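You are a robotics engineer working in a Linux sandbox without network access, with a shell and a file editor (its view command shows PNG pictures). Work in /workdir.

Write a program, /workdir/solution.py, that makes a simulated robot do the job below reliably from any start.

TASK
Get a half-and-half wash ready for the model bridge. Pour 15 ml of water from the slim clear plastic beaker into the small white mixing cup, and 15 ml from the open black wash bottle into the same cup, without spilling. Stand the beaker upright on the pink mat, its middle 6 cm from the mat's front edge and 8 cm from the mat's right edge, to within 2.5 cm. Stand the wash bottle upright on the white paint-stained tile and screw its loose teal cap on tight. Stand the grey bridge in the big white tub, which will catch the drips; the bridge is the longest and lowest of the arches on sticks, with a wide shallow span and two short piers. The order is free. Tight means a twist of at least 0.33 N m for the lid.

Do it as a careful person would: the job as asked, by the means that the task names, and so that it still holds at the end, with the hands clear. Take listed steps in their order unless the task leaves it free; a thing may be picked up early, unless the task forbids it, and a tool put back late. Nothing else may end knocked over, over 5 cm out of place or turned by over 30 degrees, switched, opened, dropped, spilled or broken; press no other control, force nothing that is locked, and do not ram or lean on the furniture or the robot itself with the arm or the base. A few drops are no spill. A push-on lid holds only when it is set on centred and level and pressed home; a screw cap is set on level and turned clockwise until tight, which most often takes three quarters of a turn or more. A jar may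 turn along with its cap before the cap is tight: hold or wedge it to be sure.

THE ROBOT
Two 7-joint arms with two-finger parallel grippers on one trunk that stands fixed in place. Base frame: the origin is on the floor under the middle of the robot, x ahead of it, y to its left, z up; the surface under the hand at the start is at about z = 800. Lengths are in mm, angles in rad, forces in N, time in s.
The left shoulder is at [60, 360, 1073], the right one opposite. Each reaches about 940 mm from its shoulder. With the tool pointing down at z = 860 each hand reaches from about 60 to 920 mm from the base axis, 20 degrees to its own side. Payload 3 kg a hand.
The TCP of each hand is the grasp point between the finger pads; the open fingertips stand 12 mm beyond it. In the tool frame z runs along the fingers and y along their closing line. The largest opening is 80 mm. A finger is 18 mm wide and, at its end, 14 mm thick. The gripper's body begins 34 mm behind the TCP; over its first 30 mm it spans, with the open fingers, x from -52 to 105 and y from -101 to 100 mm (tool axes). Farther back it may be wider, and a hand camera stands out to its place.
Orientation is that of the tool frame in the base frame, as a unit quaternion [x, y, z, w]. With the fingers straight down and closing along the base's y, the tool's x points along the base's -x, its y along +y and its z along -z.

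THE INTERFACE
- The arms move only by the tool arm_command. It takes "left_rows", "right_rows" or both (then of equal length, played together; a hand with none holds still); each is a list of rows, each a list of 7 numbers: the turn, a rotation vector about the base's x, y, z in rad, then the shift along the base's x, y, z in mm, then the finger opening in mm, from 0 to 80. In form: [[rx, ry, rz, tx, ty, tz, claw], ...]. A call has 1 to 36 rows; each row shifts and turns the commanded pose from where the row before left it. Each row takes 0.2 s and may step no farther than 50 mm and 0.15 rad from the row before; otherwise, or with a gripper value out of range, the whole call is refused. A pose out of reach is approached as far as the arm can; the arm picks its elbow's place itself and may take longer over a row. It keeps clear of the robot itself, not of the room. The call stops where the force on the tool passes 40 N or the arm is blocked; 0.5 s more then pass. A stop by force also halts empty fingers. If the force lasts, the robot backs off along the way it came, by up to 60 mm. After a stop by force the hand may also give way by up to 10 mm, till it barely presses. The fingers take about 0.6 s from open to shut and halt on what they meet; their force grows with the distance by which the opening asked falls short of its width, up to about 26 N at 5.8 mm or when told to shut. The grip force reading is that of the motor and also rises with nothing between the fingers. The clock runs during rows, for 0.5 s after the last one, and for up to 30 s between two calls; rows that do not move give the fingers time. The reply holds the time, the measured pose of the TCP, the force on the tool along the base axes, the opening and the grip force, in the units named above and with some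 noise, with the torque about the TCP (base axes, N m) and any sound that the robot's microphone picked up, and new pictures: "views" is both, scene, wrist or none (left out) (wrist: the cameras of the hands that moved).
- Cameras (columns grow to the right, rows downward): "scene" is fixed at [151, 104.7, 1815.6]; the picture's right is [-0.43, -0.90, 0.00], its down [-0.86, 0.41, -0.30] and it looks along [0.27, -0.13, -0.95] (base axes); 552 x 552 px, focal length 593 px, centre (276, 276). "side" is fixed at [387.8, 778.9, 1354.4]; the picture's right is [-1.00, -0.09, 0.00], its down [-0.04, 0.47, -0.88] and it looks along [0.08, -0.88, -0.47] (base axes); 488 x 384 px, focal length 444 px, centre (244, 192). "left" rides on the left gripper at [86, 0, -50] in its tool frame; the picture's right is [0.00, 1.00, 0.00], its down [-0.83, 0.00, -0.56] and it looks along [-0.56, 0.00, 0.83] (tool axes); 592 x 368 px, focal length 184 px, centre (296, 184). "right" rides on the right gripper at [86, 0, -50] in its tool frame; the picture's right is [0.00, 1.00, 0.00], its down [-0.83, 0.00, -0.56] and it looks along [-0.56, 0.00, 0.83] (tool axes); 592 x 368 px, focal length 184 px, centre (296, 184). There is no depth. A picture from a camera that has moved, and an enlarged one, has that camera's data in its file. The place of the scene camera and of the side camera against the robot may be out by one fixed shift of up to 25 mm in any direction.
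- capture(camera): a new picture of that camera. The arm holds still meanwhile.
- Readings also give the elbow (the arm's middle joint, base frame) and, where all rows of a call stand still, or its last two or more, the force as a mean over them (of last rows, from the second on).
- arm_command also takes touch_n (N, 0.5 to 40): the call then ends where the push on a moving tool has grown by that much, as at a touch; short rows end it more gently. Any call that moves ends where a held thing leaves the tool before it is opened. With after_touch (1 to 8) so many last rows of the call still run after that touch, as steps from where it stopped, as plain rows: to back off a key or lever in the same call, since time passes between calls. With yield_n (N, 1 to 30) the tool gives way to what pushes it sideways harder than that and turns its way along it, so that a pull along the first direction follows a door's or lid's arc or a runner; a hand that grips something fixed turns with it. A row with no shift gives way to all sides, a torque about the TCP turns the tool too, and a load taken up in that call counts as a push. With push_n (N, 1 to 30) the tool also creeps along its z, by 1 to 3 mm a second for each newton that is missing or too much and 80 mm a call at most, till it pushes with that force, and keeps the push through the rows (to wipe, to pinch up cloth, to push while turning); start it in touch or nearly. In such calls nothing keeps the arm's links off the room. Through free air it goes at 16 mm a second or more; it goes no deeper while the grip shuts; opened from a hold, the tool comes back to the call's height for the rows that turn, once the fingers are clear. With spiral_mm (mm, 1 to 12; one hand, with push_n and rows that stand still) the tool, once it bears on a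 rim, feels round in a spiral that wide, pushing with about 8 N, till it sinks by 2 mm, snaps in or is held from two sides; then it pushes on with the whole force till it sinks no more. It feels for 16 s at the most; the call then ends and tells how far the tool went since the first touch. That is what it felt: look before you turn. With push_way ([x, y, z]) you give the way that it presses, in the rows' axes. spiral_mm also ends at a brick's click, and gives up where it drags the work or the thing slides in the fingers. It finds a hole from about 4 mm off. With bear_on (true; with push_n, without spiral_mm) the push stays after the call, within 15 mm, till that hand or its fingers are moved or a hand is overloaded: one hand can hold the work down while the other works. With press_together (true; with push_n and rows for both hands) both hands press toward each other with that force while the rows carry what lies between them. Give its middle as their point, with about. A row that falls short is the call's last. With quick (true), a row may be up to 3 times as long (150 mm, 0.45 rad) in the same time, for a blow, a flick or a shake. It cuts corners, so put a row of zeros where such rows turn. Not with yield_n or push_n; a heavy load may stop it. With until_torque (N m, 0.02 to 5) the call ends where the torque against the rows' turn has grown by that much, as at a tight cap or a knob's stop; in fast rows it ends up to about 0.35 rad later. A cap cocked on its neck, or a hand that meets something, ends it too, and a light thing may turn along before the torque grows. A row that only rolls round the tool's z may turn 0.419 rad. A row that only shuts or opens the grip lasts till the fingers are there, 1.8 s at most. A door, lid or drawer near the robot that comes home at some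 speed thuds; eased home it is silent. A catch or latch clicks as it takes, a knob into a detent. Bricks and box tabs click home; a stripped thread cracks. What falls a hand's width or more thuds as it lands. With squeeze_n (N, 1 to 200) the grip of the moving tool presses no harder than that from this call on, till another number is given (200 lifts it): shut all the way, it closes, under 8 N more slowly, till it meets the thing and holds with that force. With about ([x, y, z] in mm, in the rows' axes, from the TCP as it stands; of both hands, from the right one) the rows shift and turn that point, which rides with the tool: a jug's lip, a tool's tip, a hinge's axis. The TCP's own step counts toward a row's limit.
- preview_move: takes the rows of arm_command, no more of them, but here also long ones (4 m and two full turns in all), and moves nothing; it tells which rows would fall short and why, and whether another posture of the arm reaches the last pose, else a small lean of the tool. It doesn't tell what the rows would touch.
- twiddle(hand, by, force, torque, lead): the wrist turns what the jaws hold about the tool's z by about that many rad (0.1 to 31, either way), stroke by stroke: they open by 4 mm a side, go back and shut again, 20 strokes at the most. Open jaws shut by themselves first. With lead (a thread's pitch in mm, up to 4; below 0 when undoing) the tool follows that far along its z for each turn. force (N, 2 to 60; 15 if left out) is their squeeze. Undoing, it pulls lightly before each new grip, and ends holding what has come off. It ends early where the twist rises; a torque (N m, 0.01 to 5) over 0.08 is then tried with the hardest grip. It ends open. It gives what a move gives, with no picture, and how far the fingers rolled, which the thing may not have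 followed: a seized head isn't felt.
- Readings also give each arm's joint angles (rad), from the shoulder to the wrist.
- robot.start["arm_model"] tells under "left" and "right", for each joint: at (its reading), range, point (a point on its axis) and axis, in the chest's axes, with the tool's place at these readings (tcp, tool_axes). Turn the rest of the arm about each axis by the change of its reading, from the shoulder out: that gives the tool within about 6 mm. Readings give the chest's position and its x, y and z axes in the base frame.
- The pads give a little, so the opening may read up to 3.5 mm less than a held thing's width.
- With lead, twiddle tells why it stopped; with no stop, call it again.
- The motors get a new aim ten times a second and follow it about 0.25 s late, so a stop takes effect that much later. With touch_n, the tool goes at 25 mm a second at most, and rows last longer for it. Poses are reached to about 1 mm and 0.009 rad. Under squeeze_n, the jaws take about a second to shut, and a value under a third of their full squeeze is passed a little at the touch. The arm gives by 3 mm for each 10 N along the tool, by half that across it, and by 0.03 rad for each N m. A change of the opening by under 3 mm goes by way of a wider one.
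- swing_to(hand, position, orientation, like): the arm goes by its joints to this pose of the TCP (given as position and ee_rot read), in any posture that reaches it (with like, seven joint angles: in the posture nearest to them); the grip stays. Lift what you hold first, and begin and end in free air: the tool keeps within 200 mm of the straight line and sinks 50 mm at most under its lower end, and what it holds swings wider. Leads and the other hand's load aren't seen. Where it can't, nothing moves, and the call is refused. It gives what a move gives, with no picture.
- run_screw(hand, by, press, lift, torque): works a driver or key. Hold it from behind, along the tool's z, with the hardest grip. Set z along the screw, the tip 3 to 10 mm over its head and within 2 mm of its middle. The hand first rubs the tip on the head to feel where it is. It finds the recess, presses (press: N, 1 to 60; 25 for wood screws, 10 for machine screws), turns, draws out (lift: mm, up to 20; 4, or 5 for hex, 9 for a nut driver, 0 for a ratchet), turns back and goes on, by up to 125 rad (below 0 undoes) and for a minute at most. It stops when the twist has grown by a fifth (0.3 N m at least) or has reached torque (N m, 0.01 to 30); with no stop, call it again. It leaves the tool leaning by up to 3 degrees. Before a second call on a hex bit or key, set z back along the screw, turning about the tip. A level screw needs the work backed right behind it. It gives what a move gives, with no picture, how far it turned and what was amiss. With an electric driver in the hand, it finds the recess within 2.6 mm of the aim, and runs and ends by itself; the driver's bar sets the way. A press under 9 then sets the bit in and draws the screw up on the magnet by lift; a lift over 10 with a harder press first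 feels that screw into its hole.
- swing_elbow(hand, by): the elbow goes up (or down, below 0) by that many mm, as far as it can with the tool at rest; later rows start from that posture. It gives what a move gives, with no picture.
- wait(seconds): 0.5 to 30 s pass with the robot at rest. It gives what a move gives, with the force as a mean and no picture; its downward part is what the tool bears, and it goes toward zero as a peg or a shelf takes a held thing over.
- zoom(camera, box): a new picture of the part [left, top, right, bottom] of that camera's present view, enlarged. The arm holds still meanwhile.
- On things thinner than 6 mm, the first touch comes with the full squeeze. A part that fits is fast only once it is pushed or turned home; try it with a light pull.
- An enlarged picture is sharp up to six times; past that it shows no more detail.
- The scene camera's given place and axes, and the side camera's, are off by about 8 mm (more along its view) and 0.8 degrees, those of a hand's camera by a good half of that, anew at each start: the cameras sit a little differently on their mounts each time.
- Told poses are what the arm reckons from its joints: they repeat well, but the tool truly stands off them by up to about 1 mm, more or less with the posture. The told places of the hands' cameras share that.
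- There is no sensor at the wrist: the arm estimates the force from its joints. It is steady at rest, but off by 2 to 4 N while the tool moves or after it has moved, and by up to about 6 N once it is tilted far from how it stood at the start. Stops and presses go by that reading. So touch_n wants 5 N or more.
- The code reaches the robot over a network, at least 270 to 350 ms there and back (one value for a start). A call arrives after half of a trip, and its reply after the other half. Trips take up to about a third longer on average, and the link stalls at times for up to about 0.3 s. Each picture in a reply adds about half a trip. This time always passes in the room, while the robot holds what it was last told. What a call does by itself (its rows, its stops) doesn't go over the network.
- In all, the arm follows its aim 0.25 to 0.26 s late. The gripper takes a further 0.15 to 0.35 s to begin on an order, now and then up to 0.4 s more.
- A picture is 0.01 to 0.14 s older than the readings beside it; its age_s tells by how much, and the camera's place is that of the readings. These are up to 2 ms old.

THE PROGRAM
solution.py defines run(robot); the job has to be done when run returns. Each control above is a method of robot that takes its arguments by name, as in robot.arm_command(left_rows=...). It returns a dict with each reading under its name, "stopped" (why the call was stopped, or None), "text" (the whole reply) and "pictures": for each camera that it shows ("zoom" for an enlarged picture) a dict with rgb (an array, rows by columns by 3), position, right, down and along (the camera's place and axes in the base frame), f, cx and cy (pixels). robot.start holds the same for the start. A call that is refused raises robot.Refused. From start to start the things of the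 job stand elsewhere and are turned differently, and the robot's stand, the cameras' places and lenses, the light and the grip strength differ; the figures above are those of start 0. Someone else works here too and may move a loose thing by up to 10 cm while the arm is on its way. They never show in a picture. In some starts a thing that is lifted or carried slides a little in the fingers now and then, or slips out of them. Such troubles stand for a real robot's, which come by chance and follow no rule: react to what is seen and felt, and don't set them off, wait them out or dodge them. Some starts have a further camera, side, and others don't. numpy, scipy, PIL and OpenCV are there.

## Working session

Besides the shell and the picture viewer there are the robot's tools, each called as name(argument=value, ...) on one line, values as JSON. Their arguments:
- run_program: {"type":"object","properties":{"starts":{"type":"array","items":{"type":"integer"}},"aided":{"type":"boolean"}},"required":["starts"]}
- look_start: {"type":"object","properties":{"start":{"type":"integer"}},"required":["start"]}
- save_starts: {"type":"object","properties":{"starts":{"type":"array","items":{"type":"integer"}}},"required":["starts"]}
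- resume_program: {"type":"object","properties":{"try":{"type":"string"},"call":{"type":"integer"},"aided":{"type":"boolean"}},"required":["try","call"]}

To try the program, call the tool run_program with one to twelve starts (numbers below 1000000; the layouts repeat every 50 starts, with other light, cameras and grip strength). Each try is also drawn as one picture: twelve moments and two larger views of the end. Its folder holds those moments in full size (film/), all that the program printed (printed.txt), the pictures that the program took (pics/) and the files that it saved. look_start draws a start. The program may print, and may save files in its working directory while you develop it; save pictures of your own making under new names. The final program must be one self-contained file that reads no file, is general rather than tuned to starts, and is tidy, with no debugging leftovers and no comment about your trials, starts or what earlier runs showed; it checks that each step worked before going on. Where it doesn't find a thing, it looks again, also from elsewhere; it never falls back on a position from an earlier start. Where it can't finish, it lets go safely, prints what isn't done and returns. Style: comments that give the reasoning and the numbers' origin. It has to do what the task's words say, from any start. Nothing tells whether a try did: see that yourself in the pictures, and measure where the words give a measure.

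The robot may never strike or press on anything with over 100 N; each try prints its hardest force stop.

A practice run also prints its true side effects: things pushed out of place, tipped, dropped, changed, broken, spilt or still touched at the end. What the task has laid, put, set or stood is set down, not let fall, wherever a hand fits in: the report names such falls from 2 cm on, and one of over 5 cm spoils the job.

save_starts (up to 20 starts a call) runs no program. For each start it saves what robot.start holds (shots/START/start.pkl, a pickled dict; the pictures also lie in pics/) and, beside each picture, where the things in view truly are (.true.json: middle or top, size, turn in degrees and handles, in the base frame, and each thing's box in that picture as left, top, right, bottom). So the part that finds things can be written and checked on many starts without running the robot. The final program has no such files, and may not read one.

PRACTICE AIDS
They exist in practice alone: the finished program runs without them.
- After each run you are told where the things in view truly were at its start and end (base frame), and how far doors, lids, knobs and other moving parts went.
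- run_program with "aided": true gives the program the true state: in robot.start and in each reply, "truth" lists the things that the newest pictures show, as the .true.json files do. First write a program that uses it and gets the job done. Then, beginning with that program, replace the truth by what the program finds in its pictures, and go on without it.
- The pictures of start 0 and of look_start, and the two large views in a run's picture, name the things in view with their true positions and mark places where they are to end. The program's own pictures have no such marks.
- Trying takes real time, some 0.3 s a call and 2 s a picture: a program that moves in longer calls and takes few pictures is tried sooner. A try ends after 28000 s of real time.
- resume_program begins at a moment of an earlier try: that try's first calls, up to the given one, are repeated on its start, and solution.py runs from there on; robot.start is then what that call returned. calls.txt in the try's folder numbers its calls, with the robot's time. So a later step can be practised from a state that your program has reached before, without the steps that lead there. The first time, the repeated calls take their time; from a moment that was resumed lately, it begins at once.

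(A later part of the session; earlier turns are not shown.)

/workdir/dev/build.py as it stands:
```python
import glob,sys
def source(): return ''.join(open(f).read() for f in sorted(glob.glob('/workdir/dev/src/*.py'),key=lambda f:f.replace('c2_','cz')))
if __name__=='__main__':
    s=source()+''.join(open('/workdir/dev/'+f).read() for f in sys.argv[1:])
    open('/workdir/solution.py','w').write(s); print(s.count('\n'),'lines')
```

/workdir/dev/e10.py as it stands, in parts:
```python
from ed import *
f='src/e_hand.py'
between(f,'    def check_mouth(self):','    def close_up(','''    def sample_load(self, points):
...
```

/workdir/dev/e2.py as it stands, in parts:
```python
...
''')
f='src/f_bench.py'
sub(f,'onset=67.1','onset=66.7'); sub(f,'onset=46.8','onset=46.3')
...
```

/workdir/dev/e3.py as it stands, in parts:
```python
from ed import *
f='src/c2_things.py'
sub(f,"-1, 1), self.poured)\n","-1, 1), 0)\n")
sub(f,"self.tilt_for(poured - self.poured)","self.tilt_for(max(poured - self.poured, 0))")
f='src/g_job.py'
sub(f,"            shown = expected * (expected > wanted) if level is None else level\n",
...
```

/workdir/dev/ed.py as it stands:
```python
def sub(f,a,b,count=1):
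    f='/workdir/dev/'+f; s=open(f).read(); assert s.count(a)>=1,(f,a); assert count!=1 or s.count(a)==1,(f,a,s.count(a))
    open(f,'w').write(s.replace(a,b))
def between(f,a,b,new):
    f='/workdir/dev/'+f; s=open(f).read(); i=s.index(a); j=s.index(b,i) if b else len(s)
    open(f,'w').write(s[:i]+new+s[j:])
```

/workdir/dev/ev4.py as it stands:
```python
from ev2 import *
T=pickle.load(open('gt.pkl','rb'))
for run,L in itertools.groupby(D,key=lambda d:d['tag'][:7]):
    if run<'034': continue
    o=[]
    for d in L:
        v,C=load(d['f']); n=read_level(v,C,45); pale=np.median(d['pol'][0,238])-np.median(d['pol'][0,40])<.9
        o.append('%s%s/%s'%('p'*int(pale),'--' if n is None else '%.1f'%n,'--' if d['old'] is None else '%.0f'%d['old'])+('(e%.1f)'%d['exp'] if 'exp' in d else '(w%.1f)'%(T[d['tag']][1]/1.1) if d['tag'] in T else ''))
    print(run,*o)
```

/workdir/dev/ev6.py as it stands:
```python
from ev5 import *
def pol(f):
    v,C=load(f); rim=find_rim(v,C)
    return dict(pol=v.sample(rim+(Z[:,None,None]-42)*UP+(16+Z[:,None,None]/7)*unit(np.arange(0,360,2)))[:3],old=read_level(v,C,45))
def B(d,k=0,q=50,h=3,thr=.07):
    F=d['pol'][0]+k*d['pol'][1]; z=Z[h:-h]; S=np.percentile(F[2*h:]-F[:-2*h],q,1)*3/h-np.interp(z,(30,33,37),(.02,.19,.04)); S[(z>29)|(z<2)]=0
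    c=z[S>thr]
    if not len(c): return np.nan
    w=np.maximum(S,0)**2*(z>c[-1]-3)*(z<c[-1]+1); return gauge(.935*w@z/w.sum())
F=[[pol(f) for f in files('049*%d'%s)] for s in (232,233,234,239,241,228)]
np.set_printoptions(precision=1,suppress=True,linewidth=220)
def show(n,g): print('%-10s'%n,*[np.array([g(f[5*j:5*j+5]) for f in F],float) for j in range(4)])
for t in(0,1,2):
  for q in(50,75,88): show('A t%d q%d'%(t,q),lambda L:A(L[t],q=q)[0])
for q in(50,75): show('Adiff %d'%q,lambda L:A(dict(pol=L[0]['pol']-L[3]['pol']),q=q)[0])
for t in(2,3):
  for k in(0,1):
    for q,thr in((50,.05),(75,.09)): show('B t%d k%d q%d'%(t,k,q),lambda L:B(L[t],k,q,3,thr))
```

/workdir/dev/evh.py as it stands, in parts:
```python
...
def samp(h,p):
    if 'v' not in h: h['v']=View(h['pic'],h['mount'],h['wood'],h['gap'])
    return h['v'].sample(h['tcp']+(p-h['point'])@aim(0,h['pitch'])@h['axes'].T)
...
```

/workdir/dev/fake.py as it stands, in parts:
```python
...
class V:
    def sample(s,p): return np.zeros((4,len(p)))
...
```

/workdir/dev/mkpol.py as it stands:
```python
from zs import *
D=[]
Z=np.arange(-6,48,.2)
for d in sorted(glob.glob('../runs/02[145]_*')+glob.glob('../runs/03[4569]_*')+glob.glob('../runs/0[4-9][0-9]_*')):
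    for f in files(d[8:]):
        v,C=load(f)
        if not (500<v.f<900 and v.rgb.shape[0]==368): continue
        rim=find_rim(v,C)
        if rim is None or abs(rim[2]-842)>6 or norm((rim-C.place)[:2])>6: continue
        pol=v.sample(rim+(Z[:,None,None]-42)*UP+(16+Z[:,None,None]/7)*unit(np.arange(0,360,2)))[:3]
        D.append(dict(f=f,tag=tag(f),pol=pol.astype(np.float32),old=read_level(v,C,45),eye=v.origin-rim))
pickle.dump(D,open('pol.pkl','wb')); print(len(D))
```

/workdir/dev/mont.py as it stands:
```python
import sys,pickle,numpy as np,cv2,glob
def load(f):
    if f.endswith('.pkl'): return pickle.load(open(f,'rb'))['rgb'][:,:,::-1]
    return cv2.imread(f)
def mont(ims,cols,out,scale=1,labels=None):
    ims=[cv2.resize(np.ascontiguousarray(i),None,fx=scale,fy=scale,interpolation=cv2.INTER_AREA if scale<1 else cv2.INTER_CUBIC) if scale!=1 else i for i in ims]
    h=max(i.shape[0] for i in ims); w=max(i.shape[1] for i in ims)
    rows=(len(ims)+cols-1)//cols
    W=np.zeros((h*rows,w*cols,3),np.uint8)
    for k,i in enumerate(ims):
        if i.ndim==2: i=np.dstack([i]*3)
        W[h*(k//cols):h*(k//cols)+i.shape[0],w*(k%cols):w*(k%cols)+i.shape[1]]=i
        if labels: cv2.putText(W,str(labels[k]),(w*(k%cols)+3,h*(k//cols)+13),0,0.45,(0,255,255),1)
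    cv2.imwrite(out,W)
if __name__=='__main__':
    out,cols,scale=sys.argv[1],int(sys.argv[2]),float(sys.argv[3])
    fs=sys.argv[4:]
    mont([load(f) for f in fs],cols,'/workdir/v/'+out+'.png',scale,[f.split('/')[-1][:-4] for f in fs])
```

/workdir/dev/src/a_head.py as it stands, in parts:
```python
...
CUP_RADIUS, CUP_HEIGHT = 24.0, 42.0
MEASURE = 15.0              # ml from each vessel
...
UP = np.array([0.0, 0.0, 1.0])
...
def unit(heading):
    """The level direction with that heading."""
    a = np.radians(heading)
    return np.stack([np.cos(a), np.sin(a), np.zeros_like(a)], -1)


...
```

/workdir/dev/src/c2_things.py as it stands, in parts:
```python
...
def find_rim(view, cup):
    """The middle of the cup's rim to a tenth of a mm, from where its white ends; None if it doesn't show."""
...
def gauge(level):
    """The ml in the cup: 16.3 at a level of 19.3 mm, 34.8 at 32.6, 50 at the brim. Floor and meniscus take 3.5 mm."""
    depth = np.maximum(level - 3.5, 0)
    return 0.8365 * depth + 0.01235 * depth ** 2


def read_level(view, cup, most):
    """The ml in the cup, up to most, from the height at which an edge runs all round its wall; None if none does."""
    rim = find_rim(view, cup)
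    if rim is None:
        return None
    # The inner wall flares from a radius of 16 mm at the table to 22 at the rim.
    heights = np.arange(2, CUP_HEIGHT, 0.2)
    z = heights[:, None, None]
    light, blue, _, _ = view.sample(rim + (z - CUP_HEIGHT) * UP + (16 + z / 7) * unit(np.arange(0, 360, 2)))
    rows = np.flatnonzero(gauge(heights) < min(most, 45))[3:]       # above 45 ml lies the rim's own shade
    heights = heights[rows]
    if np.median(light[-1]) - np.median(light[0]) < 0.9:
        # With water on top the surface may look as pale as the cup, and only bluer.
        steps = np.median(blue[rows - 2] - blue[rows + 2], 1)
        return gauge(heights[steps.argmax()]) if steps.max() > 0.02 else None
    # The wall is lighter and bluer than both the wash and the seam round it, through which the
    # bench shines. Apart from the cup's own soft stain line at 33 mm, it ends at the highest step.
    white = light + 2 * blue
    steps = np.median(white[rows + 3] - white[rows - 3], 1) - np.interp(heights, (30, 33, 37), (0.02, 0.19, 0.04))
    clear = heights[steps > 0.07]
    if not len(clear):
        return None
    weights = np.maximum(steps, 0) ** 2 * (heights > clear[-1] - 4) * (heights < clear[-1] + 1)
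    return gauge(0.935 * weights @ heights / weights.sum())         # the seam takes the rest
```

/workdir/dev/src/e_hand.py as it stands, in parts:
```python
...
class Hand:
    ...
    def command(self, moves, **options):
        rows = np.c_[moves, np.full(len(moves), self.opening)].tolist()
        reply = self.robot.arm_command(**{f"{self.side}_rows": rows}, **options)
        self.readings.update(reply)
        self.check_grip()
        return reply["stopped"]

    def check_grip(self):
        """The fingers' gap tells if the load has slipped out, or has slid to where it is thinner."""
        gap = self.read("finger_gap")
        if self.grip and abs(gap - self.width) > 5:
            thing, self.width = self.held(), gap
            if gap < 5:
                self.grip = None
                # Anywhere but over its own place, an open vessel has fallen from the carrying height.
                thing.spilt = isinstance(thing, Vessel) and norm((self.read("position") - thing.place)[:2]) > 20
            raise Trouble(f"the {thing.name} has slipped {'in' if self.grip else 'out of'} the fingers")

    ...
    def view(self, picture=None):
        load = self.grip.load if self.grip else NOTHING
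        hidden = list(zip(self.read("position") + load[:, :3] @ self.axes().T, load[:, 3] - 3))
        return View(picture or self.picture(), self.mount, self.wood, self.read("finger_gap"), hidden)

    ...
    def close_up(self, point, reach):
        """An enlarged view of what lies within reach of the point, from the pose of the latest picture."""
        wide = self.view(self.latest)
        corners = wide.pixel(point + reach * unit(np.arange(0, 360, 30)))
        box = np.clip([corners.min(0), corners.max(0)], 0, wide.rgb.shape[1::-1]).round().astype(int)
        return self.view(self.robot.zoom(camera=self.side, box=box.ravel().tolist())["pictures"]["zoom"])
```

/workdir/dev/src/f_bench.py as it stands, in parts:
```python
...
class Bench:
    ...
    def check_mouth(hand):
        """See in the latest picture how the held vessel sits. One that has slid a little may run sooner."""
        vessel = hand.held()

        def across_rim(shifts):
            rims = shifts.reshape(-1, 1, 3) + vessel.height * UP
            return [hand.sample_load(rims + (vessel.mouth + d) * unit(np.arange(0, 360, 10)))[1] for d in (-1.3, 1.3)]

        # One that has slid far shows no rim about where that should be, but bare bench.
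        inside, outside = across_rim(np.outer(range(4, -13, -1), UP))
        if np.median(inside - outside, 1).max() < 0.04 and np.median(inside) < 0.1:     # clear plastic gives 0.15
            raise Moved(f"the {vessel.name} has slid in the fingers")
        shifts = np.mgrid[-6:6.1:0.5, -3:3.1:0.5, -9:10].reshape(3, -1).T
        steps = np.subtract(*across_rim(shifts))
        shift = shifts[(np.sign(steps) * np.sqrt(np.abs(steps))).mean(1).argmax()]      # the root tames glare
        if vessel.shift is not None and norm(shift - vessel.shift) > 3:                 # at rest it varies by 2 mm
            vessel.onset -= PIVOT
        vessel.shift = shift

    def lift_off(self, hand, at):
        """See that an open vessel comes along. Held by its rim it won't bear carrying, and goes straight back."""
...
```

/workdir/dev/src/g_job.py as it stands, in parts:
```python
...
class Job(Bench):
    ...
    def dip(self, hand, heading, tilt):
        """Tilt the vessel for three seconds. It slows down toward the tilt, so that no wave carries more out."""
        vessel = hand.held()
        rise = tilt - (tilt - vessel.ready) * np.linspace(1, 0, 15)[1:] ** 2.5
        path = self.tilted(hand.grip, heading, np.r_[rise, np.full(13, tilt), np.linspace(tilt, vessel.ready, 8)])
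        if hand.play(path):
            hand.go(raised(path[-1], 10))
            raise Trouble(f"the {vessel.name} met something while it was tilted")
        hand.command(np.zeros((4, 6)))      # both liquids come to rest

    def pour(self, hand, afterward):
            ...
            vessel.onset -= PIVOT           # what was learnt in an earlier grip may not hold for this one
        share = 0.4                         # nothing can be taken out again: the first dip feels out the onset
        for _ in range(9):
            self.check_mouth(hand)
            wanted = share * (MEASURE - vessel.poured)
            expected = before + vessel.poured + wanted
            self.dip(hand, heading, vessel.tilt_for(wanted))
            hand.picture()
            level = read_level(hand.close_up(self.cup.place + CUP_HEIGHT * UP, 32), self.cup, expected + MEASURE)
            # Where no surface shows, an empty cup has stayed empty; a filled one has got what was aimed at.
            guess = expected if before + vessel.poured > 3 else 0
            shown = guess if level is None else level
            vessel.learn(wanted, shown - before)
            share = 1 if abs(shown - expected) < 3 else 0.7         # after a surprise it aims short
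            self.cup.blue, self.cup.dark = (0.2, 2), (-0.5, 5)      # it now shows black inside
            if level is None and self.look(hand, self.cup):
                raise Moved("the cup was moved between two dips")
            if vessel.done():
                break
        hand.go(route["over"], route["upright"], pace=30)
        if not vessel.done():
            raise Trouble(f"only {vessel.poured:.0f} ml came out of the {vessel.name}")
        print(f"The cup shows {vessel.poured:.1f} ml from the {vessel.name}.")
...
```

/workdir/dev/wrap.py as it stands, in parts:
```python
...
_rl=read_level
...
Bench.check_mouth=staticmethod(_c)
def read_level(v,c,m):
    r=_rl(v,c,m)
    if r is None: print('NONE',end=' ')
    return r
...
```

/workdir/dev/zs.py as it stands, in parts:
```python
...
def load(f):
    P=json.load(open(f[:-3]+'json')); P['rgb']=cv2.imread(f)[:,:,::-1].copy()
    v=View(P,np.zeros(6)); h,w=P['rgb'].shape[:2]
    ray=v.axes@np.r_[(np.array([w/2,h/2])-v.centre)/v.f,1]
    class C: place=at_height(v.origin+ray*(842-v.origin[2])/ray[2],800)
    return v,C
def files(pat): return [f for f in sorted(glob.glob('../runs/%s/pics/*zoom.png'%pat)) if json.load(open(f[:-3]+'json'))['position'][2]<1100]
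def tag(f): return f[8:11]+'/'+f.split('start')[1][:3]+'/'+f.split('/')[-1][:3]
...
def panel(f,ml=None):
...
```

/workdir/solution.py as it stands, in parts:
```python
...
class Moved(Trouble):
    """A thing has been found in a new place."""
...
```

```bash
cd /workdir/dev; cat > e4.py <<'EOF'
from ed import *
f='src/c2_things.py'
between(f,'def read_level(view, cup, most):',None,'''def read_level(view, cup, most, watered):
    """The ml in the cup, up to most, from the height at which an edge runs round its wall; None if none does."""
    rim = find_rim(view, cup)
    if rim is None:
        return None
    # The inner wall flares from a radius of 16 mm at the table to 22 at the rim.
    heights = np.arange(2, CUP_HEIGHT, 0.2)
    z = heights[:, None, None]
    light, blue, _, _ = view.sample(rim + (z - CUP_HEIGHT) * UP + (16 + z / 7) * unit(np.arange(0, 360, 2)))
    rows = np.flatnonzero(gauge(heights) < min(most, 45))[3:]       # above 45 ml lies the rim's own shade
    heights = heights[rows]

    def rise(tone):                         # on the cup's lit side; in its shade an edge may not show
        return np.percentile(tone[rows + 3] - tone[rows - 3], 75, 1)

    if np.median(light[-1]) - np.median(light[0]) < 0.8:
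        # With water on top the surface may look as pale as the empty cup, and only bluer.
        steps = rise(-blue)
        if not watered or steps.max() < 0.025:
            return None
        weights = np.maximum(steps - 0.6 * steps.max(), 0) * (np.abs(heights - heights[steps.argmax()]) < 2.5)
        return gauge(weights @ heights / weights.sum())
    # The wash mirrors edges of its own, so its top is the highest step, apart from the cup's stain line at 33 mm.
    steps = rise(light + blue) - np.interp(heights, (30, 33, 37), (0.05, 0.23, 0.12))
    clear = heights[steps > 0.09]
    if not len(clear):
        return None
    weights = np.maximum(steps, 0) ** 2 * (np.abs(heights + 1 - clear[-1]) < 2)
    return gauge(weights @ heights / weights.sum() - 1.7)           # so far the black creeps up the wall
''')
sub(f,'Floor and meniscus take 3.5 mm.','Its floor takes 3.5 mm.') if False else None
f='src/g_job.py'
sub(f,"        hand.command(np.zeros((4, 6)))      # both liquids come to rest\n",
"        self.robot.wait(seconds=10)         # a wet film on the cup's wall hides the level until it has run down\n        hand.command(np.zeros((1, 6)))\n")
sub(f,"""            level = read_level(hand.close_up(self.cup.place + CUP_HEIGHT * UP, 32), self.cup, expected + MEASURE)
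""","""            view = hand.close_up(self.cup.place + CUP_HEIGHT * UP, 32)
            level = read_level(view, self.cup, expected + MEASURE, vessel is self.beaker)
""")
sub(f,"        self.robot.wait(seconds=10)         # a wet film on the cup's wall hides the level until it has run down\n        hand.command(np.zeros((1, 6)))\n",
"        hand.rest(10)                       # a wet film on the cup's wall hides the level until it has run down\n")
sub('src/e_hand.py','    def check_grip(self):','''    def rest(self, seconds):
        self.readings.update(self.robot.wait(seconds=seconds))
        self.check_grip()

    def check_grip(self):''')
sub('wrap.py','def read_level(v,c,m):\n    r=_rl(v,c,m)','def read_level(*a):\n    r=_rl(*a)')
EOF
python3 e4.py; sed -i 's/read_level(v,C,45)/read_level(v,C,45,True)/' zs.py mkpol.py ev4.py ev6.py; python3 build.py; python3 - <<'EOF'
import os; os.chdir('/workdir/dev')
import sys; sys.path.insert(0,'.')
from zs import *
for s in (232,233,234,239,241,228):
    r=[read_level(*load(f),45,True) for f in files('049*%d'%s)]; print(s,*['%s'%(x and round(x,1))+' |'*(k%5==4) for k,x in enumerate(r)])
EOF
python3 mkheld.py; cat > evh4.py <<'EOF'
from evh import *
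SH=np.mgrid[-6:6.1:0.5, -3:3.1:0.5, -9:10].reshape(3, -1).T[:,None]; W=unit(np.arange(0,360,10))
for name in('beaker','bottle'):
    E=[];r,z=(27.5,72) if name=='beaker' else (14,90)
    for k,L in itertools.groupby([h for h in H if h['name']==name and (h['tag'][:3]>='043' or abs(h['true'][2])>8)],key=lambda h:h['k']):
        s0=None
        for h in L:
            a,b=[samp(h,SH+z*UP+(r+e)*W)[1] for e in(-1.3,1.3)]; x=a-b; s=(np.sign(x)*np.sqrt(np.abs(x))).mean(1); h.pop('v')
            if s0 is None: s0,g0=s.max(),h['gap']
            o=[s.max()*100,s.max()/s0*100,100*np.median(x[s.argmax()]),h['gap']-g0]
            if abs(h['true'][2])>3: print(h['tag'],h['true'],SH[s.argmax(),0],np.array(o))
            else: E.append(o+list(SH[s.argmax(),0]))
    print(name,len(E)); print(np.percentile(E,[0,2,50,98,100],0))
EOF
python3 evh4.py
```

```text
1700 lines
232 5.8 6.3 6.4 6.5 6.5 | 14.6 14.9 15.0 15.1 15.0 | 21.5 21.7 21.9 22.3 22.2 | 29.6 30.0 30.4 30.6 30.9 |
233 4.2 4.7 4.8 4.9 4.9 | 15.0 15.2 15.3 15.4 15.3 | 20.5 20.8 21.3 22.0 21.9 | 29.5 30.0 30.5 30.9 31.0 |
234 6.1 6.3 6.4 6.3 6.4 | 15.8 15.8 15.7 15.7 15.7 | 20.3 20.6 20.7 20.8 20.8 | 28.7 29.2 29.7 29.9 30.3 |
239 5.8 6.0 6.2 6.3 6.3 | 15.3 15.4 15.5 15.5 15.5 | 22.1 22.3 22.5 22.7 22.8 | 30.0 30.2 30.4 30.8 30.6 |
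241 6.1 6.2 6.3 6.3 6.3 | 14.6 14.6 14.7 14.7 14.7 | 16.5 16.7 16.8 16.9 16.9 | 28.0 28.5 28.9 29.4 29.5 |
228 3.7 3.8 3.7 0.0 0.0 | 14.5 14.9 15.7 16.1 16.1 | 21.1 21.4 21.6 21.8 21.9 | 27.6 28.0 28.5 29.0 29.2 |
822 822
024/181/65 [  1.4  -1.  -25. ] [ 3.  3. -9.] [ 15.1 100.    2.9   0. ]
024/181/68 [ -0.8   0.9 -19.6] [-2.5 -2.  -9. ] [ 18.3 121.7   4.2  -0.2]
045/238/81 [1.7 0.2 6.6] [2.5 0.5 8. ] [30.3 93.9  9.7 -0.7]
045/238/85 [ 1.2 -0.2  6.3] [2.5 0.5 8. ] [ 37.6 116.7  20.7  -0.9]
045/238/88 [1.5 0.1 6.6] [3. 0. 8.] [29.2 90.4 10.1 -0.9]
048/238/69 [  1.8   1.6 -19.1] [ 1.5 -3.  -7. ] [22.6 70.8  6.4  1.3]
beaker 218
[[ 21.8  82.3   6.5  -0.4  -2.   -1.   -1. ]
 [ 24.1  85.2   8.4  -0.4  -1.5  -1.    0. ]
 [ 37.6 100.   16.1   0.    0.    0.    2. ]
 [ 44.  134.5  23.9   0.    1.5   1.    3.7]
 [ 48.  139.3  25.3   0.    1.5   1.    4. ]]
045/236/38 [ 0.4 -0.3 -4.6] [-1.5 -1.5 -3. ] [72.8 86.  54.6 -0.5]
045/236/40 [ 1.1 -0.  -5. ] [-1.5 -1.5 -3. ] [74.2 87.7 57.6 -0.5]
045/236/42 [ 0.8  0.1 -5.3] [-1.5 -1.5 -3. ] [70.3 83.1 49.8 -0.5]
045/236/45 [ 1.5 -0.3 -4. ] [-2.  -1.5 -3. ] [72.2 85.3 56.  -0.5]
045/236/49 [ 1.4  0.6 -5.2] [-2. -1. -3.] [69.3 81.9 46.9 -0.5]
045/236/52 [ 2.2  0.6 -7.1] [-2. -1. -6.] [70.3 83.1 55.1 -0.5]
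bottle 238
[[ 53.8  67.2  28.   -1.3  -3.   -1.5  -2. ]
 [ 56.2  72.7  33.5  -0.6  -3.   -1.5  -2. ]
 [ 73.6  90.8  56.    0.   -1.    0.    0. ]
 [ 84.8 102.4  81.1   0.    1.    2.    4. ]
 [ 86.7 105.9  84.8   0.    3.    2.    5. ]]
```

```bash
cd /workdir/dev; cat > e5.py <<'EOF'
from ed import *
f='src/g_job.py'
sub(f,"hand.rest(10)  ","hand.rest(7)   ")
sub(f,"            share = 1 if abs(shown - expected) < 3 else 0.7         # after a surprise it aims short\n",
      "            share = 1 if abs(shown - expected) < 1.5 else 0.75      # after a surprise it aims short\n")
f='src/f_bench.py'
between(f,"        # One that has slid far shows no rim","        if vessel.shift is not None",'''        shifts = np.mgrid[-6:6.1:0.5, -3:3.1:0.5, -9:10].reshape(3, -1).T
        steps = np.subtract(*across_rim(shifts))
        shift = shifts[(np.sign(steps) * np.sqrt(np.abs(steps))).mean(1).argmax()]      # the root tames glare
        # One that has slid farther shows no rim about there, but bare bench; clear plastic is 0.15 bluer.
        inside, outside = across_rim(np.outer(range(4, -13, -1), UP))
        if shift[2] < -6 or (np.median(inside - outside, 1).max() < 0.04 and np.median(inside) < 0.1):
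            raise Moved(f"the {vessel.name} has slid in the fingers")
''')
EOF
python3 e5.py; python3 build.py; awk 'length>120' ../solution.py; python3 -m pyflakes ../solution.py 2>/dev/null; cp ../solution.py final_v3.py
```

```text
1700 lines
```

run_program(starts=[242,243,244,245,246,247,248,249,250,251])

```text
start 242: the program ran to its end; ended at 447 s after 184 calls; force stops 0; side effects: none; picture: runs/050_start242/film.png
truly, at the start (base frame, mm): water beaker middle [437.0, -431.0, 836.0], turned 89.0 degrees; mixing cup middle [496.0, -146.0, 821.0], turned -7.0 degrees; craft mat middle [850.0, 20.0, 792.0], turned -90.0 degrees; wash bottle middle [363.0, 109.0, 845.0], turned 108.0 degrees; palette tile middle [430.0, -13.0, 803.0], turned -171.0 degrees; low model bridge arch middle [821.0, 159.0, 810.0], turned -104.0 degrees; slop tub middle [351.0, 344.0, 840.0], turned 143.0 degrees; booth fan switch middle [756.0, 142.0, 1181.0], turned to -24.0 degrees (shut -24.0, open 24.0); booth light switch middle [770.0, 88.0, 1181.0], turned to 24.0 degrees (shut -24.0, open 24.0); left-hand brick wing wall middle [645.0, -174.0, 806.0], turned -87.0 degrees; right-hand brick wing wall middle [640.0, -105.0, 806.0], turned -93.0 degrees; left-hand brick wing wall middle [782.0, 323.0, 811.0], turned -121.0 degrees; flat paintbrush middle [705.0, -340.0, 806.0], turned 86.0 degrees; left-hand stone wing wall middle [737.0, 385.0, 811.0], turned -85.0 degrees; right-hand stone wing wall middle [645.0, -32.0, 806.0], turned -88.0 degrees; stone tunnel portal middle [928.0, 255.0, 833.0], turned -92.0 degrees
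truly, at the end (base frame, mm): water beaker middle [608.0, -370.0, 838.0], turned -46.0 degrees; mixing cup middle [496.0, -146.0, 821.0], turned -7.0 degrees; craft mat middle [850.0, 20.0, 792.0], turned -90.0 degrees; wash bottle middle [431.0, -13.0, 852.0], turned 163.0 degrees; palette tile middle [430.0, -13.0, 803.0], turned -171.0 degrees; low model bridge arch middle [309.0, 342.0, 860.0], turned -45.0 degrees; slop tub middle [351.0, 344.0, 840.0], turned 143.0 degrees; sponge middle [595.0, 650.0, 816.0]
truly, parts that move: booth fan switch turns from -24 (shut) to 24 (open) degrees: -24 at the start, -24 to -24 on the way, -24 at the end; booth light switch turns from -24 (shut) to 24 (open) degrees: 24 at the start, 24 to 24 on the way, 24 at the end; airbrush trigger slides from 0 (shut) to 4 (open) mm: -0 at the start, -0 to -0 on the way, -0 at the end
The cup shows 15.6 ml from the bottle.
The cup shows 17.3 ml from the beaker.
The cap is tight at 0.46 N m.

start 243: the program ran to its end; ended at 470 s after 195 calls; force stops 0; side effects: none; picture: runs/050_start243/film.png
truly, at the start (base frame, mm): water beaker middle [434.0, -357.0, 836.0], turned -38.0 degrees; mixing cup middle [329.0, -267.0, 821.0], turned 43.0 degrees; craft mat middle [850.0, 20.0, 792.0], turned -90.0 degrees; wash bottle middle [387.0, -82.0, 845.0], turned -53.0 degrees; palette tile middle [372.0, 49.0, 803.0], turned -64.0 degrees; low model bridge arch middle [821.0, 159.0, 810.0], turned -104.0 degrees; slop tub middle [452.0, 406.0, 840.0], turned -47.0 degrees; left-hand brick wing wall middle [645.0, -174.0, 806.0], turned -87.0 degrees; flat paintbrush middle [705.0, -340.0, 806.0], turned 86.0 degrees; mixing cup middle [760.0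, -390.0, 823.0], turned -70.0 degrees; right-hand brick wing wall middle [640.0, -105.0, 806.0], turned -93.0 degrees; left-hand brick wing wall middle [792.0, -188.0, 806.0], turned -92.0 degrees; right-hand stone wing wall middle [645.0, -32.0, 806.0], turned -88.0 degrees; right-hand stone wing wall middle [790.0, -123.0, 806.0], turned -87.0 degrees; left-hand brick wing wall middle [782.0, 323.0, 811.0], turned -121.0 degrees; lid middle [370.0, 170.0, 808.0], turned -90.0 degrees
truly, at the end (base frame, mm): water beaker middle [611.0, -368.0, 838.0], turned -113.0 degrees; mixing cup middle [329.0, -267.0, 821.0], turned 43.0 degrees; craft mat middle [850.0, 20.0, 792.0], turned -90.0 degrees; wash bottle middle [373.0, 48.0, 852.0], turned -45.0 degrees; palette tile middle [372.0, 49.0, 803.0], turned -64.0 degrees; low model bridge arch middle [483.0, 380.0, 860.0], turned 90.0 degrees; slop tub middle [453.0, 408.0, 840.0], turned -47.0 degrees; sponge middle [595.0, 650.0, 816.0]
truly, parts that move: airbrush trigger slides from 0 (shut) to 4 (open) mm: -0 at the start, -0 to -0 on the way, -0 at the end
The cup shows 15.6 ml from the bottle.
The cup shows 15.2 ml from the beaker.
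The cap is tight at 0.43 N m.

start 244: the program ran to its end; ended at 568 s after 230 calls; force stops 0; side effects: none; picture: runs/050_start244/film.png
truly, at the start (base frame, mm): water beaker middle [444.0, -267.0, 836.0], turned -43.0 degrees; mixing cup middle [368.0, -367.0, 821.0], turned 135.0 degrees; craft mat middle [900.0, -30.0, 792.0], turned -90.0 degrees; wash bottle middle [502.0, -118.0, 845.0], turned -10.0 degrees; palette tile middle [535.0, 75.0, 805.0], turned -147.0 degrees; low model bridge arch middle [871.0, 109.0, 810.0], turned -104.0 degrees; slop tub middle [387.0, 329.0, 840.0], turned 163.0 degrees; booth fan switch middle [806.0, 92.0, 1181.0], turned to -24.0 degrees (shut -24.0, open 24.0); booth light switch middle [820.0, 38.0, 1181.0], turned to 24.0 degrees (shut -24.0, open 24.0); lid middle [420.0, 120.0, 808.0], turned -90.0 degrees; left-hand brick wing wall middle [695.0, -224.0, 806.0], turned -87.0 degrees; flat paintbrush middle [755.0, -390.0, 806.0], turned 86.0 degrees
truly, at the end (base frame, mm): water beaker middle [660.0, -418.0, 838.0], turned -103.0 degrees; mixing cup middle [368.0, -367.0, 821.0], turned 135.0 degrees; craft mat middle [900.0, -30.0, 792.0], turned -90.0 degrees; wash bottle middle [536.0, 74.0, 853.0], turned -118.0 degrees; palette tile middle [535.0, 75.0, 805.0], turned -147.0 degrees; low model bridge arch middle [356.0, 296.0, 860.0], turned 0.0 degrees; slop tub middle [387.0, 329.0, 840.0], turned 163.0 degrees
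truly, parts that move: booth fan switch turns from -24 (shut) to 24 (open) degrees: -24 at the start, -24 to -24 on the way, -24 at the end; booth light switch turns from -24 (shut) to 24 (open) degrees: 24 at the start, 24 to 24 on the way, 24 at the end; airbrush trigger slides from 0 (shut) to 4 (open) mm: -0 at the start, -0 to -0 on the way, -0 at the end; small spray bottle trigger turns from 0 (shut) to 20 (open) degrees: -0 at the start, -0 to -0 on the way, -0 at the end
The cup shows 15.4 ml from the bottle.
The cup shows 14.3 ml from the beaker.
The cap is tight at 0.57 N m.
Trouble: the bottle is not on the tile

start 245: the program ran to its end; ended at 767 s after 318 calls; force stops 0; side effects: none; picture: runs/050_start245/film.png
truly, at the start (base frame, mm): water beaker middle [543.0, -317.0, 836.0], turned 173.0 degrees; mixing cup middle [414.0, -124.0, 821.0], turned -131.0 degrees; craft mat middle [900.0, 70.0, 792.0], turned -90.0 degrees; wash bottle middle [566.0, -212.0, 845.0], turned 154.0 degrees; palette tile middle [464.0, 60.0, 803.0], turned 177.0 degrees; low model bridge arch middle [872.0, 209.0, 810.0], turned -104.0 degrees; slop tub middle [433.0, 387.0, 840.0], turned 42.0 degrees; booth fan switch middle [806.0, 192.0, 1181.0], turned to -24.0 degrees (shut -24.0, open 24.0); booth light switch middle [820.0, 138.0, 1181.0], turned to 24.0 degrees (shut -24.0, open 24.0); right-hand stone wing wall middle [695.0, 18.0, 806.0], turned -88.0 degrees; lid middle [420.0, 220.0, 808.0], turned -90.0 degrees; right-hand brick wing wall middle [690.0, -55.0, 806.0], turned -93.0 degrees; left-hand stone wing wall middle [839.0, 23.0, 806.0], turned -94.0 degrees; left-hand brick wing wall middle [832.0, 373.0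, 811.0], turned -121.0 degrees; flat paintbrush middle [755.0, -290.0, 806.0], turned 86.0 degrees; left-hand brick wing wall middle [695.0, -124.0, 806.0], turned -87.0 degrees
truly, at the end (base frame, mm): water beaker middle [661.0, -319.0, 838.0], turned 142.0 degrees; mixing cup middle [414.0, -124.0, 821.0], turned -131.0 degrees; craft mat middle [900.0, 70.0, 792.0], turned -90.0 degrees; wash bottle middle [463.0, 69.0, 852.0], turned -149.0 degrees; palette tile middle [464.0, 60.0, 803.0], turned 177.0 degrees; low model bridge arch middle [456.0, 357.0, 860.0], turned 76.0 degrees; slop tub middle [435.0, 389.0, 840.0], turned 42.0 degrees
truly, parts that move: booth fan switch turns from -24 (shut) to 24 (open) degrees: -24 at the start, -24 to -24 on the way, -24 at the end; booth light switch turns from -24 (shut) to 24 (open) degrees: 24 at the start, 24 to 24 on the way, 24 at the end; airbrush trigger slides from 0 (shut) to 4 (open) mm: -0 at the start, -0 to -0 on the way, -0 at the end; top bench drawer unit drawer slides from 0 (shut) to 475 (open) mm: 0 at the start, 0 to 0 on the way, 0 at the end; shaker cup slides from 0 (shut) to 4 (open) mm: -0 at the start, -0 to -0 on the way, -0 at the end; small spray bottle trigger turns from 0 (shut) to 20 (open) degrees: -0 at the start, -0 to -0 on the way, -0 at the end
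The cup shows 14.8 ml from the bottle.
Trouble: the beaker has slipped out of the fingers
Trouble: the beaker has slipped out of the fingers
The cup shows 14.9 ml from the beaker.
Trouble: the cap has slid in the fingers
Trouble: something was moved while a hand reached for the cap
The cap is tight at 0.43 N m.
Trouble: the bridge has slipped out of the fingers

start 246: the program ran to its end; ended at 1082 s after 338 calls; force stops 0; side effects: none; picture: runs/050_start246/film.png
truly, at the start (base frame, mm): water beaker middle [389.0, -371.0, 836.0], turned -112.0 degrees; mixing cup middle [279.0, -158.0, 821.0], turned 63.0 degrees; craft mat middle [800.0, 70.0, 792.0], turned -90.0 degrees; wash bottle middle [456.0, 95.0, 845.0], turned -117.0 degrees; palette tile middle [302.0, 106.0, 803.0], turned -137.0 degrees; low model bridge arch middle [772.0, 209.0, 810.0], turned -104.0 degrees; slop tub middle [294.0, 418.0, 840.0], turned 132.0 degrees; booth fan switch middle [706.0, 192.0, 1181.0], turned to -24.0 degrees (shut -24.0, open 24.0); booth light switch middle [720.0, 138.0, 1181.0], turned to 24.0 degrees (shut -24.0, open 24.0); left-hand brick wing wall middle [595.0, -124.0, 806.0], turned -87.0 degrees; flat paintbrush middle [655.0, -290.0, 806.0], turned 86.0 degrees; mixing cup middle [710.0, -340.0, 823.0], turned -70.0 degrees; right-hand brick wing wall middle [590.0, -55.0, 806.0], turned -93.0 degrees; left-hand brick wing wall middle [742.0, -138.0, 806.0], turned -92.0 degrees; right-hand stone wing wall middle [740.0, -73.0, 806.0], turned -87.0 degrees; right-hand stone wing wall middle [595.0, 18.0, 806.0], turned -88.0 degrees
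truly, at the end (base frame, mm): water beaker middle [560.0, -319.0, 838.0], turned 22.0 degrees; mixing cup middle [279.0, -158.0, 821.0], turned 63.0 degrees; craft mat middle [800.0, 70.0, 792.0], turned -90.0 degrees; wash bottle middle [304.0, 107.0, 852.0], turned -15.0 degrees; palette tile middle [302.0, 106.0, 803.0], turned -137.0 degrees; low model bridge arch middle [317.0, 454.0, 809.0], turned 140.0 degrees; slop tub middle [287.0, 417.0, 840.0], turned 134.0 degrees; sponge middle [545.0, 700.0, 816.0]
truly, parts that move: booth fan switch turns from -24 (shut) to 24 (open) degrees: -24 at the start, -24 to -24 on the way, -24 at the end; booth light switch turns from -24 (shut) to 24 (open) degrees: 24 at the start, 24 to 24 on the way, 24 at the end; airbrush trigger slides from 0 (shut) to 4 (open) mm: -0 at the start, -0 to -0 on the way, -0 at the end; compressor switch turns from -24 (shut) to 24 (open) degrees: -24 at the start, -24 to -24 on the way, -24 at the end; small spray bottle trigger turns from 0 (shut) to 20 (open) degrees: -0 at the start, -0 to -0 on the way, -0 at the end; compressor cooling fan turns from 0 (shut) to 360 (open) degrees: -0 at the start, -0 to -0 on the way, -0 at the end
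The cup shows 15.4 ml from the bottle.
The cup shows 14.4 ml from the beaker.
The cap is tight at 0.70 N m.
Trouble: the bridge has slipped out of the fingers
Trouble: the bridge is not in sight
Trouble: the bridge is not in sight
Trouble: the bridge is not in sight
Trouble: the bridge is not in sight
Trouble: the tub is not in sight
Trouble: the bridge is not in sight
Not done: stand the bridge in the tub

start 247: the program ran to its end; ended at 470 s after 182 calls; force stops 0; side effects: none; picture: runs/050_start247/film.png
truly, at the start (base frame, mm): water beaker middle [438.0, -363.0, 836.0], turned 175.0 degrees; mixing cup middle [363.0, -119.0, 821.0], turned -22.0 degrees; craft mat middle [900.0, 20.0, 792.0], turned -90.0 degrees; wash bottle middle [379.0, -198.0, 845.0], turned -149.0 degrees; palette tile middle [553.0, 199.0, 805.0], turned 76.0 degrees; low model bridge arch middle [871.0, 159.0, 810.0], turned -104.0 degrees; slop tub middle [506.0, 367.0, 840.0], turned -129.0 degrees; booth fan switch middle [806.0, 142.0, 1181.0], turned to -24.0 degrees (shut -24.0, open 24.0); booth light switch middle [820.0, 88.0, 1181.0], turned to 24.0 degrees (shut -24.0, open 24.0); flat paintbrush middle [755.0, -340.0, 806.0], turned 86.0 degrees; left-hand brick wing wall middle [695.0, -174.0, 806.0], turned -87.0 degrees; mixing cup middle [810.0, -390.0, 823.0], turned -70.0 degrees; lid middle [420.0, 170.0, 808.0], turned -90.0 degrees; right-hand brick wing wall middle [690.0, -105.0, 806.0], turned -93.0 degrees; left-hand brick wing wall middle [842.0, -188.0, 806.0], turned -92.0 degrees; right-hand stone wing wall middle [695.0, -32.0, 806.0], turned -88.0 degrees
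truly, at the end (base frame, mm): water beaker middle [663.0, -367.0, 838.0], turned 44.0 degrees; mixing cup middle [363.0, -119.0, 821.0], turned -22.0 degrees; craft mat middle [900.0, 20.0, 792.0], turned -90.0 degrees; wash bottle middle [553.0, 199.0, 853.0], turned 14.0 degrees; palette tile middle [553.0, 199.0, 805.0], turned 76.0 degrees; low model bridge arch middle [495.0, 408.0, 860.0], turned -122.0 degrees; slop tub middle [506.0, 367.0, 840.0], turned -129.0 degrees
truly, parts that move: booth fan switch turns from -24 (shut) to 24 (open) degrees: -24 at the start, -24 to -24 on the way, -24 at the end; booth light switch turns from -24 (shut) to 24 (open) degrees: 24 at the start, 24 to 24 on the way, 24 at the end; airbrush trigger slides from 0 (shut) to 4 (open) mm: -0 at the start, -0 to -0 on the way, -0 at the end; small spray bottle trigger turns from 0 (shut) to 20 (open) degrees: -0 at the start, -0 to -0 on the way, -0 at the end
The cup shows 14.5 ml from the bottle.
The cup shows 14.5 ml from the beaker.
The cap is tight at 0.42 N m.

start 248: the program ran to its end; ended at 520 s after 198 calls; force stops 0; side effects: none; picture: runs/050_start248/film.png
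truly, at the start (base frame, mm): water beaker middle [469.0, -429.0, 836.0], turned -62.0 degrees; mixing cup middle [445.0, -23.0, 821.0], turned 113.0 degrees; craft mat middle [800.0, 70.0, 792.0], turned -90.0 degrees; wash bottle middle [309.0, -60.0, 845.0], turned -90.0 degrees; palette tile middle [432.0, 94.0, 805.0], turned -54.0 degrees; low model bridge arch middle [772.0, 209.0, 810.0], turned -104.0 degrees; slop tub middle [361.0, 319.0, 840.0], turned -164.0 degrees; booth fan switch middle [706.0, 192.0, 1181.0], turned to -24.0 degrees (shut -24.0, open 24.0); booth light switch middle [720.0, 138.0, 1181.0], turned to 24.0 degrees (shut -24.0, open 24.0); mixing cup middle [710.0, -340.0, 823.0], turned -70.0 degrees; flat paintbrush middle [655.0, -290.0, 806.0], turned 86.0 degrees; rinse jar middle [760.0, -470.0, 842.0], turned -90.0 degrees; left-hand brick wing wall middle [595.0, -124.0, 806.0], turned -87.0 degrees; lid middle [320.0, 220.0, 808.0], turned -90.0 degrees; left-hand brick wing wall middle [742.0, -138.0, 806.0], turned -92.0 degrees; right-hand stone wing wall middle [595.0, 18.0, 806.0], turned -88.0 degrees
truly, at the end (base frame, mm): water beaker middle [562.0, -317.0, 838.0], turned 148.0 degrees; mixing cup middle [445.0, -23.0, 821.0], turned 113.0 degrees; craft mat middle [800.0, 70.0, 792.0], turned -90.0 degrees; wash bottle middle [431.0, 93.0, 853.0], turned 25.0 degrees; palette tile middle [432.0, 94.0, 805.0], turned -54.0 degrees; low model bridge arch middle [318.0, 305.0, 860.0], turned -30.0 degrees; slop tub middle [361.0, 319.0, 840.0], turned -164.0 degrees; sponge middle [545.0, 700.0, 816.0]
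truly, parts that move: booth fan switch turns from -24 (shut) to 24 (open) degrees: -24 at the start, -24 to -24 on the way, -24 at the end; booth light switch turns from -24 (shut) to 24 (open) degrees: 24 at the start, 24 to 24 on the way, 24 at the end; airbrush trigger slides from 0 (shut) to 4 (open) mm: -0 at the start, -0 to -0 on the way, -0 at the end
The cup shows 14.6 ml from the bottle.
The cup shows 15.0 ml from the beaker.
The cap is tight at 0.56 N m.

start 249: the program ran to its end; ended at 556 s after 219 calls; force stops 0; side effects: none; picture: runs/050_start249/film.png
truly, at the start (base frame, mm): water beaker middle [288.0, -387.0, 836.0], turned -120.0 degrees; mixing cup middle [352.0, -278.0, 821.0], turned 42.0 degrees; craft mat middle [800.0, 20.0, 792.0], turned -90.0 degrees; wash bottle middle [395.0, -184.0, 845.0], turned 29.0 degrees; palette tile middle [434.0, 55.0, 803.0], turned -100.0 degrees; low model bridge arch middle [771.0, 159.0, 810.0], turned -104.0 degrees; slop tub middle [422.0, 461.0, 840.0], turned 77.0 degrees; booth light switch middle [720.0, 88.0, 1181.0], turned to 24.0 degrees (shut -24.0, open 24.0); booth fan switch middle [706.0, 142.0, 1181.0], turned to -24.0 degrees (shut -24.0, open 24.0); flat paintbrush middle [655.0, -340.0, 806.0], turned 86.0 degrees; mixing cup middle [710.0, -390.0, 823.0], turned -70.0 degrees; left-hand brick wing wall middle [595.0, -174.0, 806.0], turned -87.0 degrees; left-hand brick wing wall middle [742.0, -188.0, 806.0], turned -92.0 degrees; right-hand brick wing wall middle [590.0, -105.0, 806.0], turned -93.0 degrees; rinse jar middle [760.0, -520.0, 842.0], turned -90.0 degrees; right-hand stone wing wall middle [595.0, -32.0, 806.0], turned -88.0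 degrees
truly, at the end (base frame, mm): water beaker middle [559.0, -369.0, 838.0], turned 19.0 degrees; mixing cup middle [352.0, -278.0, 821.0], turned 42.0 degrees; craft mat middle [800.0, 20.0, 792.0], turned -90.0 degrees; wash bottle middle [435.0, 55.0, 852.0], turned 179.0 degrees; palette tile middle [434.0, 55.0, 803.0], turned -100.0 degrees; low model bridge arch middle [433.0, 419.0, 860.0], turned 57.0 degrees; slop tub middle [422.0, 461.0, 840.0], turned 77.0 degrees; sponge middle [545.0, 650.0, 816.0]; small spray bottle middle [570.0, 850.0, 912.0], turned 180.0 degrees; airbrush trigger middle [617.0, 550.0, 893.0], slid to -0.0 (shut 0.0, open 4.0)
truly, parts that move: booth light switch turns from -24 (shut) to 24 (open) degrees: 24 at the start, 24 to 24 on the way, 24 at the end; booth fan switch turns from -24 (shut) to 24 (open) degrees: -24 at the start, -24 to -24 on the way, -24 at the end; airbrush trigger slides from 0 (shut) to 4 (open) mm: -0 at the start, -0 to -0 on the way, -0 at the end
The cup shows 14.8 ml from the bottle.
Trouble: the beaker has slipped out of the fingers
The cup shows 14.4 ml from the beaker.
The cap is tight at 0.59 N m.

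start 250: the program ran to its end; ended at 486 s after 194 calls; force stops 0; side effects: none; picture: runs/050_start250/film.png
truly, at the start (base frame, mm): water beaker middle [335.0, -318.0, 836.0], turned 70.0 degrees; mixing cup middle [437.0, -228.0, 821.0], turned -175.0 degrees; craft mat middle [800.0, 70.0, 792.0], turned -90.0 degrees; wash bottle middle [335.0, -150.0, 845.0], turned 132.0 degrees; palette tile middle [347.0, -29.0, 803.0], turned 120.0 degrees; low model bridge arch middle [771.0, 209.0, 810.0], turned -104.0 degrees; slop tub middle [440.0, 243.0, 840.0], turned -19.0 degrees; booth fan switch middle [706.0, 192.0, 1181.0], turned to -24.0 degrees (shut -24.0, open 24.0); booth light switch middle [720.0, 138.0, 1181.0], turned to 24.0 degrees (shut -24.0, open 24.0); flat paintbrush middle [655.0, -290.0, 806.0], turned 86.0 degrees; mixing cup middle [710.0, -340.0, 823.0], turned -70.0 degrees; left-hand brick wing wall middle [595.0, -124.0, 806.0], turned -87.0 degrees; right-hand stone wing wall middle [595.0, 18.0, 806.0], turned -88.0 degrees; lid middle [320.0, 220.0, 808.0], turned -90.0 degrees; right-hand brick wing wall middle [590.0, -54.0, 806.0], turned -93.0 degrees; rinse jar middle [760.0, -470.0, 842.0], turned -90.0 degrees
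truly, at the end (base frame, mm): water beaker middle [558.0, -319.0, 838.0], turned 40.0 degrees; mixing cup middle [437.0, -228.0, 821.0], turned -175.0 degrees; craft mat middle [800.0, 70.0, 792.0], turned -90.0 degrees; wash bottle middle [348.0, -29.0, 852.0], turned -47.0 degrees; palette tile middle [347.0, -29.0, 803.0], turned 120.0 degrees; low model bridge arch middle [417.0, 277.0, 860.0], turned -104.0 degrees; slop tub middle [440.0, 243.0, 840.0], turned -19.0 degrees; sponge middle [545.0, 700.0, 816.0]; small spray bottle trigger middle [601.0, 900.0, 980.0], turned to -0.0 degrees (shut 0.0, open 20.0); small spray bottle middle [570.0, 900.0, 912.0], turned -180.0 degrees
truly, parts that move: booth fan switch turns from -24 (shut) to 24 (open) degrees: -24 at the start, -24 to -24 on the way, -24 at the end; booth light switch turns from -24 (shut) to 24 (open) degrees: 24 at the start, 24 to 24 on the way, 24 at the end; airbrush trigger slides from 0 (shut) to 4 (open) mm: -0 at the start, -0 to -0 on the way, -0 at the end; small spray bottle trigger turns from 0 (shut) to 20 (open) degrees: -0 at the start, -0 to -0 on the way, -0 at the end
The cup shows 15.5 ml from the bottle.
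The cup shows 15.0 ml from the beaker.
The cap is tight at 0.55 N m.

start 251: the program ran to its end; ended at 483 s after 190 calls; force stops 0; side effects: none; picture: runs/050_start251/film.png
truly, at the start (base frame, mm): water beaker middle [447.0, -580.0, 836.0], turned 38.0 degrees; mixing cup middle [428.0, -163.0, 821.0], turned -102.0 degrees; craft mat middle [800.0, -30.0, 792.0], turned -90.0 degrees; wash bottle middle [281.0, -47.0, 845.0], turned -123.0 degrees; palette tile middle [441.0, 24.0, 803.0], turned -78.0 degrees; low model bridge arch middle [771.0, 109.0, 810.0], turned -104.0 degrees; slop tub middle [358.0, 439.0, 840.0], turned 64.0 degrees; booth fan switch middle [706.0, 92.0, 1181.0], turned to -24.0 degrees (shut -24.0, open 24.0); booth light switch middle [720.0, 38.0, 1181.0], turned to 24.0 degrees (shut -24.0, open 24.0); left-hand brick wing wall middle [595.0, -224.0, 806.0], turned -87.0 degrees; flat paintbrush middle [655.0, -390.0, 806.0], turned 86.0 degrees; right-hand brick wing wall middle [590.0, -154.0, 806.0], turned -93.0 degrees; mixing cup middle [710.0, -440.0, 823.0], turned -70.0 degrees; right-hand stone wing wall middle [595.0, -82.0, 806.0], turned -88.0 degrees; left-hand brick wing wall middle [742.0, -238.0, 806.0], turned -92.0 degrees; lid middle [320.0, 120.0, 808.0], turned -90.0 degrees
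truly, at the end (base frame, mm): water beaker middle [561.0, -418.0, 838.0], turned -52.0 degrees; mixing cup middle [428.0, -163.0, 821.0], turned -102.0 degrees; craft mat middle [800.0, -30.0, 792.0], turned -90.0 degrees; wash bottle middle [441.0, 25.0, 852.0], turned -45.0 degrees; palette tile middle [441.0, 24.0, 803.0], turned -78.0 degrees; low model bridge arch middle [360.0, 396.0, 860.0], turned 45.0 degrees; slop tub middle [358.0, 439.0, 840.0], turned 64.0 degrees; small spray bottle middle [570.0, 800.0, 912.0], turned -180.0 degrees; sponge middle [545.0, 600.0, 816.0]
truly, parts that move: booth fan switch turns from -24 (shut) to 24 (open) degrees: -24 at the start, -24 to -24 on the way, -24 at the end; booth light switch turns from -24 (shut) to 24 (open) degrees: 24 at the start, 24 to 24 on the way, 24 at the end; airbrush trigger slides from 0 (shut) to 4 (open) mm: -0 at the start, -0 to -0 on the way, -0 at the end; small spray bottle trigger turns from 0 (shut) to 20 (open) degrees: -0 at the start, -0 to -0 on the way, -0 at the end
The cup shows 15.3 ml from the bottle.
The cup shows 14.5 ml from the beaker.
The cap is tight at 0.51 N m.
```

```bash
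cd /workdir/dev; cat > fin.py <<'EOF'
from zs import *
P=[]
for d in sorted(glob.glob('../runs/'+sys.argv[1]+'*')):
    F=files(d[8:]); n=[int(tag(f)[-3:]) for f in F]; g=np.r_[np.flatnonzero(np.diff(n)>14),len(n)-1][0]
    r=[read_level(*load(f),45,True) for f in F]
    print(d[-3:],*['%s'%(x and round(x,1))+' |'*int(k==g) for k,x in enumerate(r)],' water %.1f'%((r[-1] or 0)-(r[g] or 0)))
    P+=[panel(F[g]),panel(F[-1])]
mont([p[0][:,:200] for p in P],10,'../v/p.png',.9,[p[1][4:] for p in P])
EOF
python3 fin.py 050; ls /workdir/runs/050_start246 /workdir/runs/050_start246/film; sed -n 168,200p /workdir/runs/050_start246/calls.txt | cut -c1-200
```

```text
242 5.3 16.9 | 22.2 33.8  water 16.9
243 6.0 15.9 | 21.3 30.7  water 14.8
244 6.2 16.1 | 20.5 29.2  water 13.1
245 6.7 None | 17.2 30.8  water 30.8
246 5.8 15.7 | 23.4 26.6 29.8  water 14.1
247 5.4 14.7 | 19.7 28.3  water 13.7
248 7.0 14.4 | 19.5 29.7  water 15.3
249 5.7 14.9 | 17.8 29.1 29.0  water 14.1
250 None 9.0 13.7 16.4 | 23.0 28.1 30.2  water 13.8
251 4.8 None | 21.2 27.3 29.6  water 29.6
/workdir/runs/050_start246:
calls.txt
film
film.png
pics
printed.txt
solution.py

/workdir/runs/050_start246/film:
00_0s.png
01_40s.png
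02_85s.png
03_135s.png
04_172s.png
05_254s.png
06_320s.png
07_443s.png
08_558s.png
09_794s.png
10_931s.png
11_1082s.png
168 455.0 s arm_command
169 457.3 s arm_command
170 457.8 s capture
171 459.8 s arm_command
172 460.2 s capture
173 462.4 s arm_command
174 464.5 s arm_command
175 466.6 s arm_command
176 474.1 s arm_command
177 474.4 s capture
178 476.7 s arm_command
179 478.9 s arm_command
180 481.4 s swing_to
181 484.6 s swing_to
182 486.1 s arm_command
183 486.5 s capture
184 490.2 s arm_command
185 490.7 s capture
186 496.4 s arm_command
187 496.8 s capture
188 500.8 s arm_command
189 501.3 s capture
190 503.7 s swing_to
191 508.7 s swing_to
192 510.2 s arm_command
193 510.6 s capture
194 514.3 s arm_command
195 514.7 s capture
196 520.5 s arm_command
197 520.9 s capture
198 524.8 s arm_command
199 525.2 s capture
200 527.4 s swing_to
```

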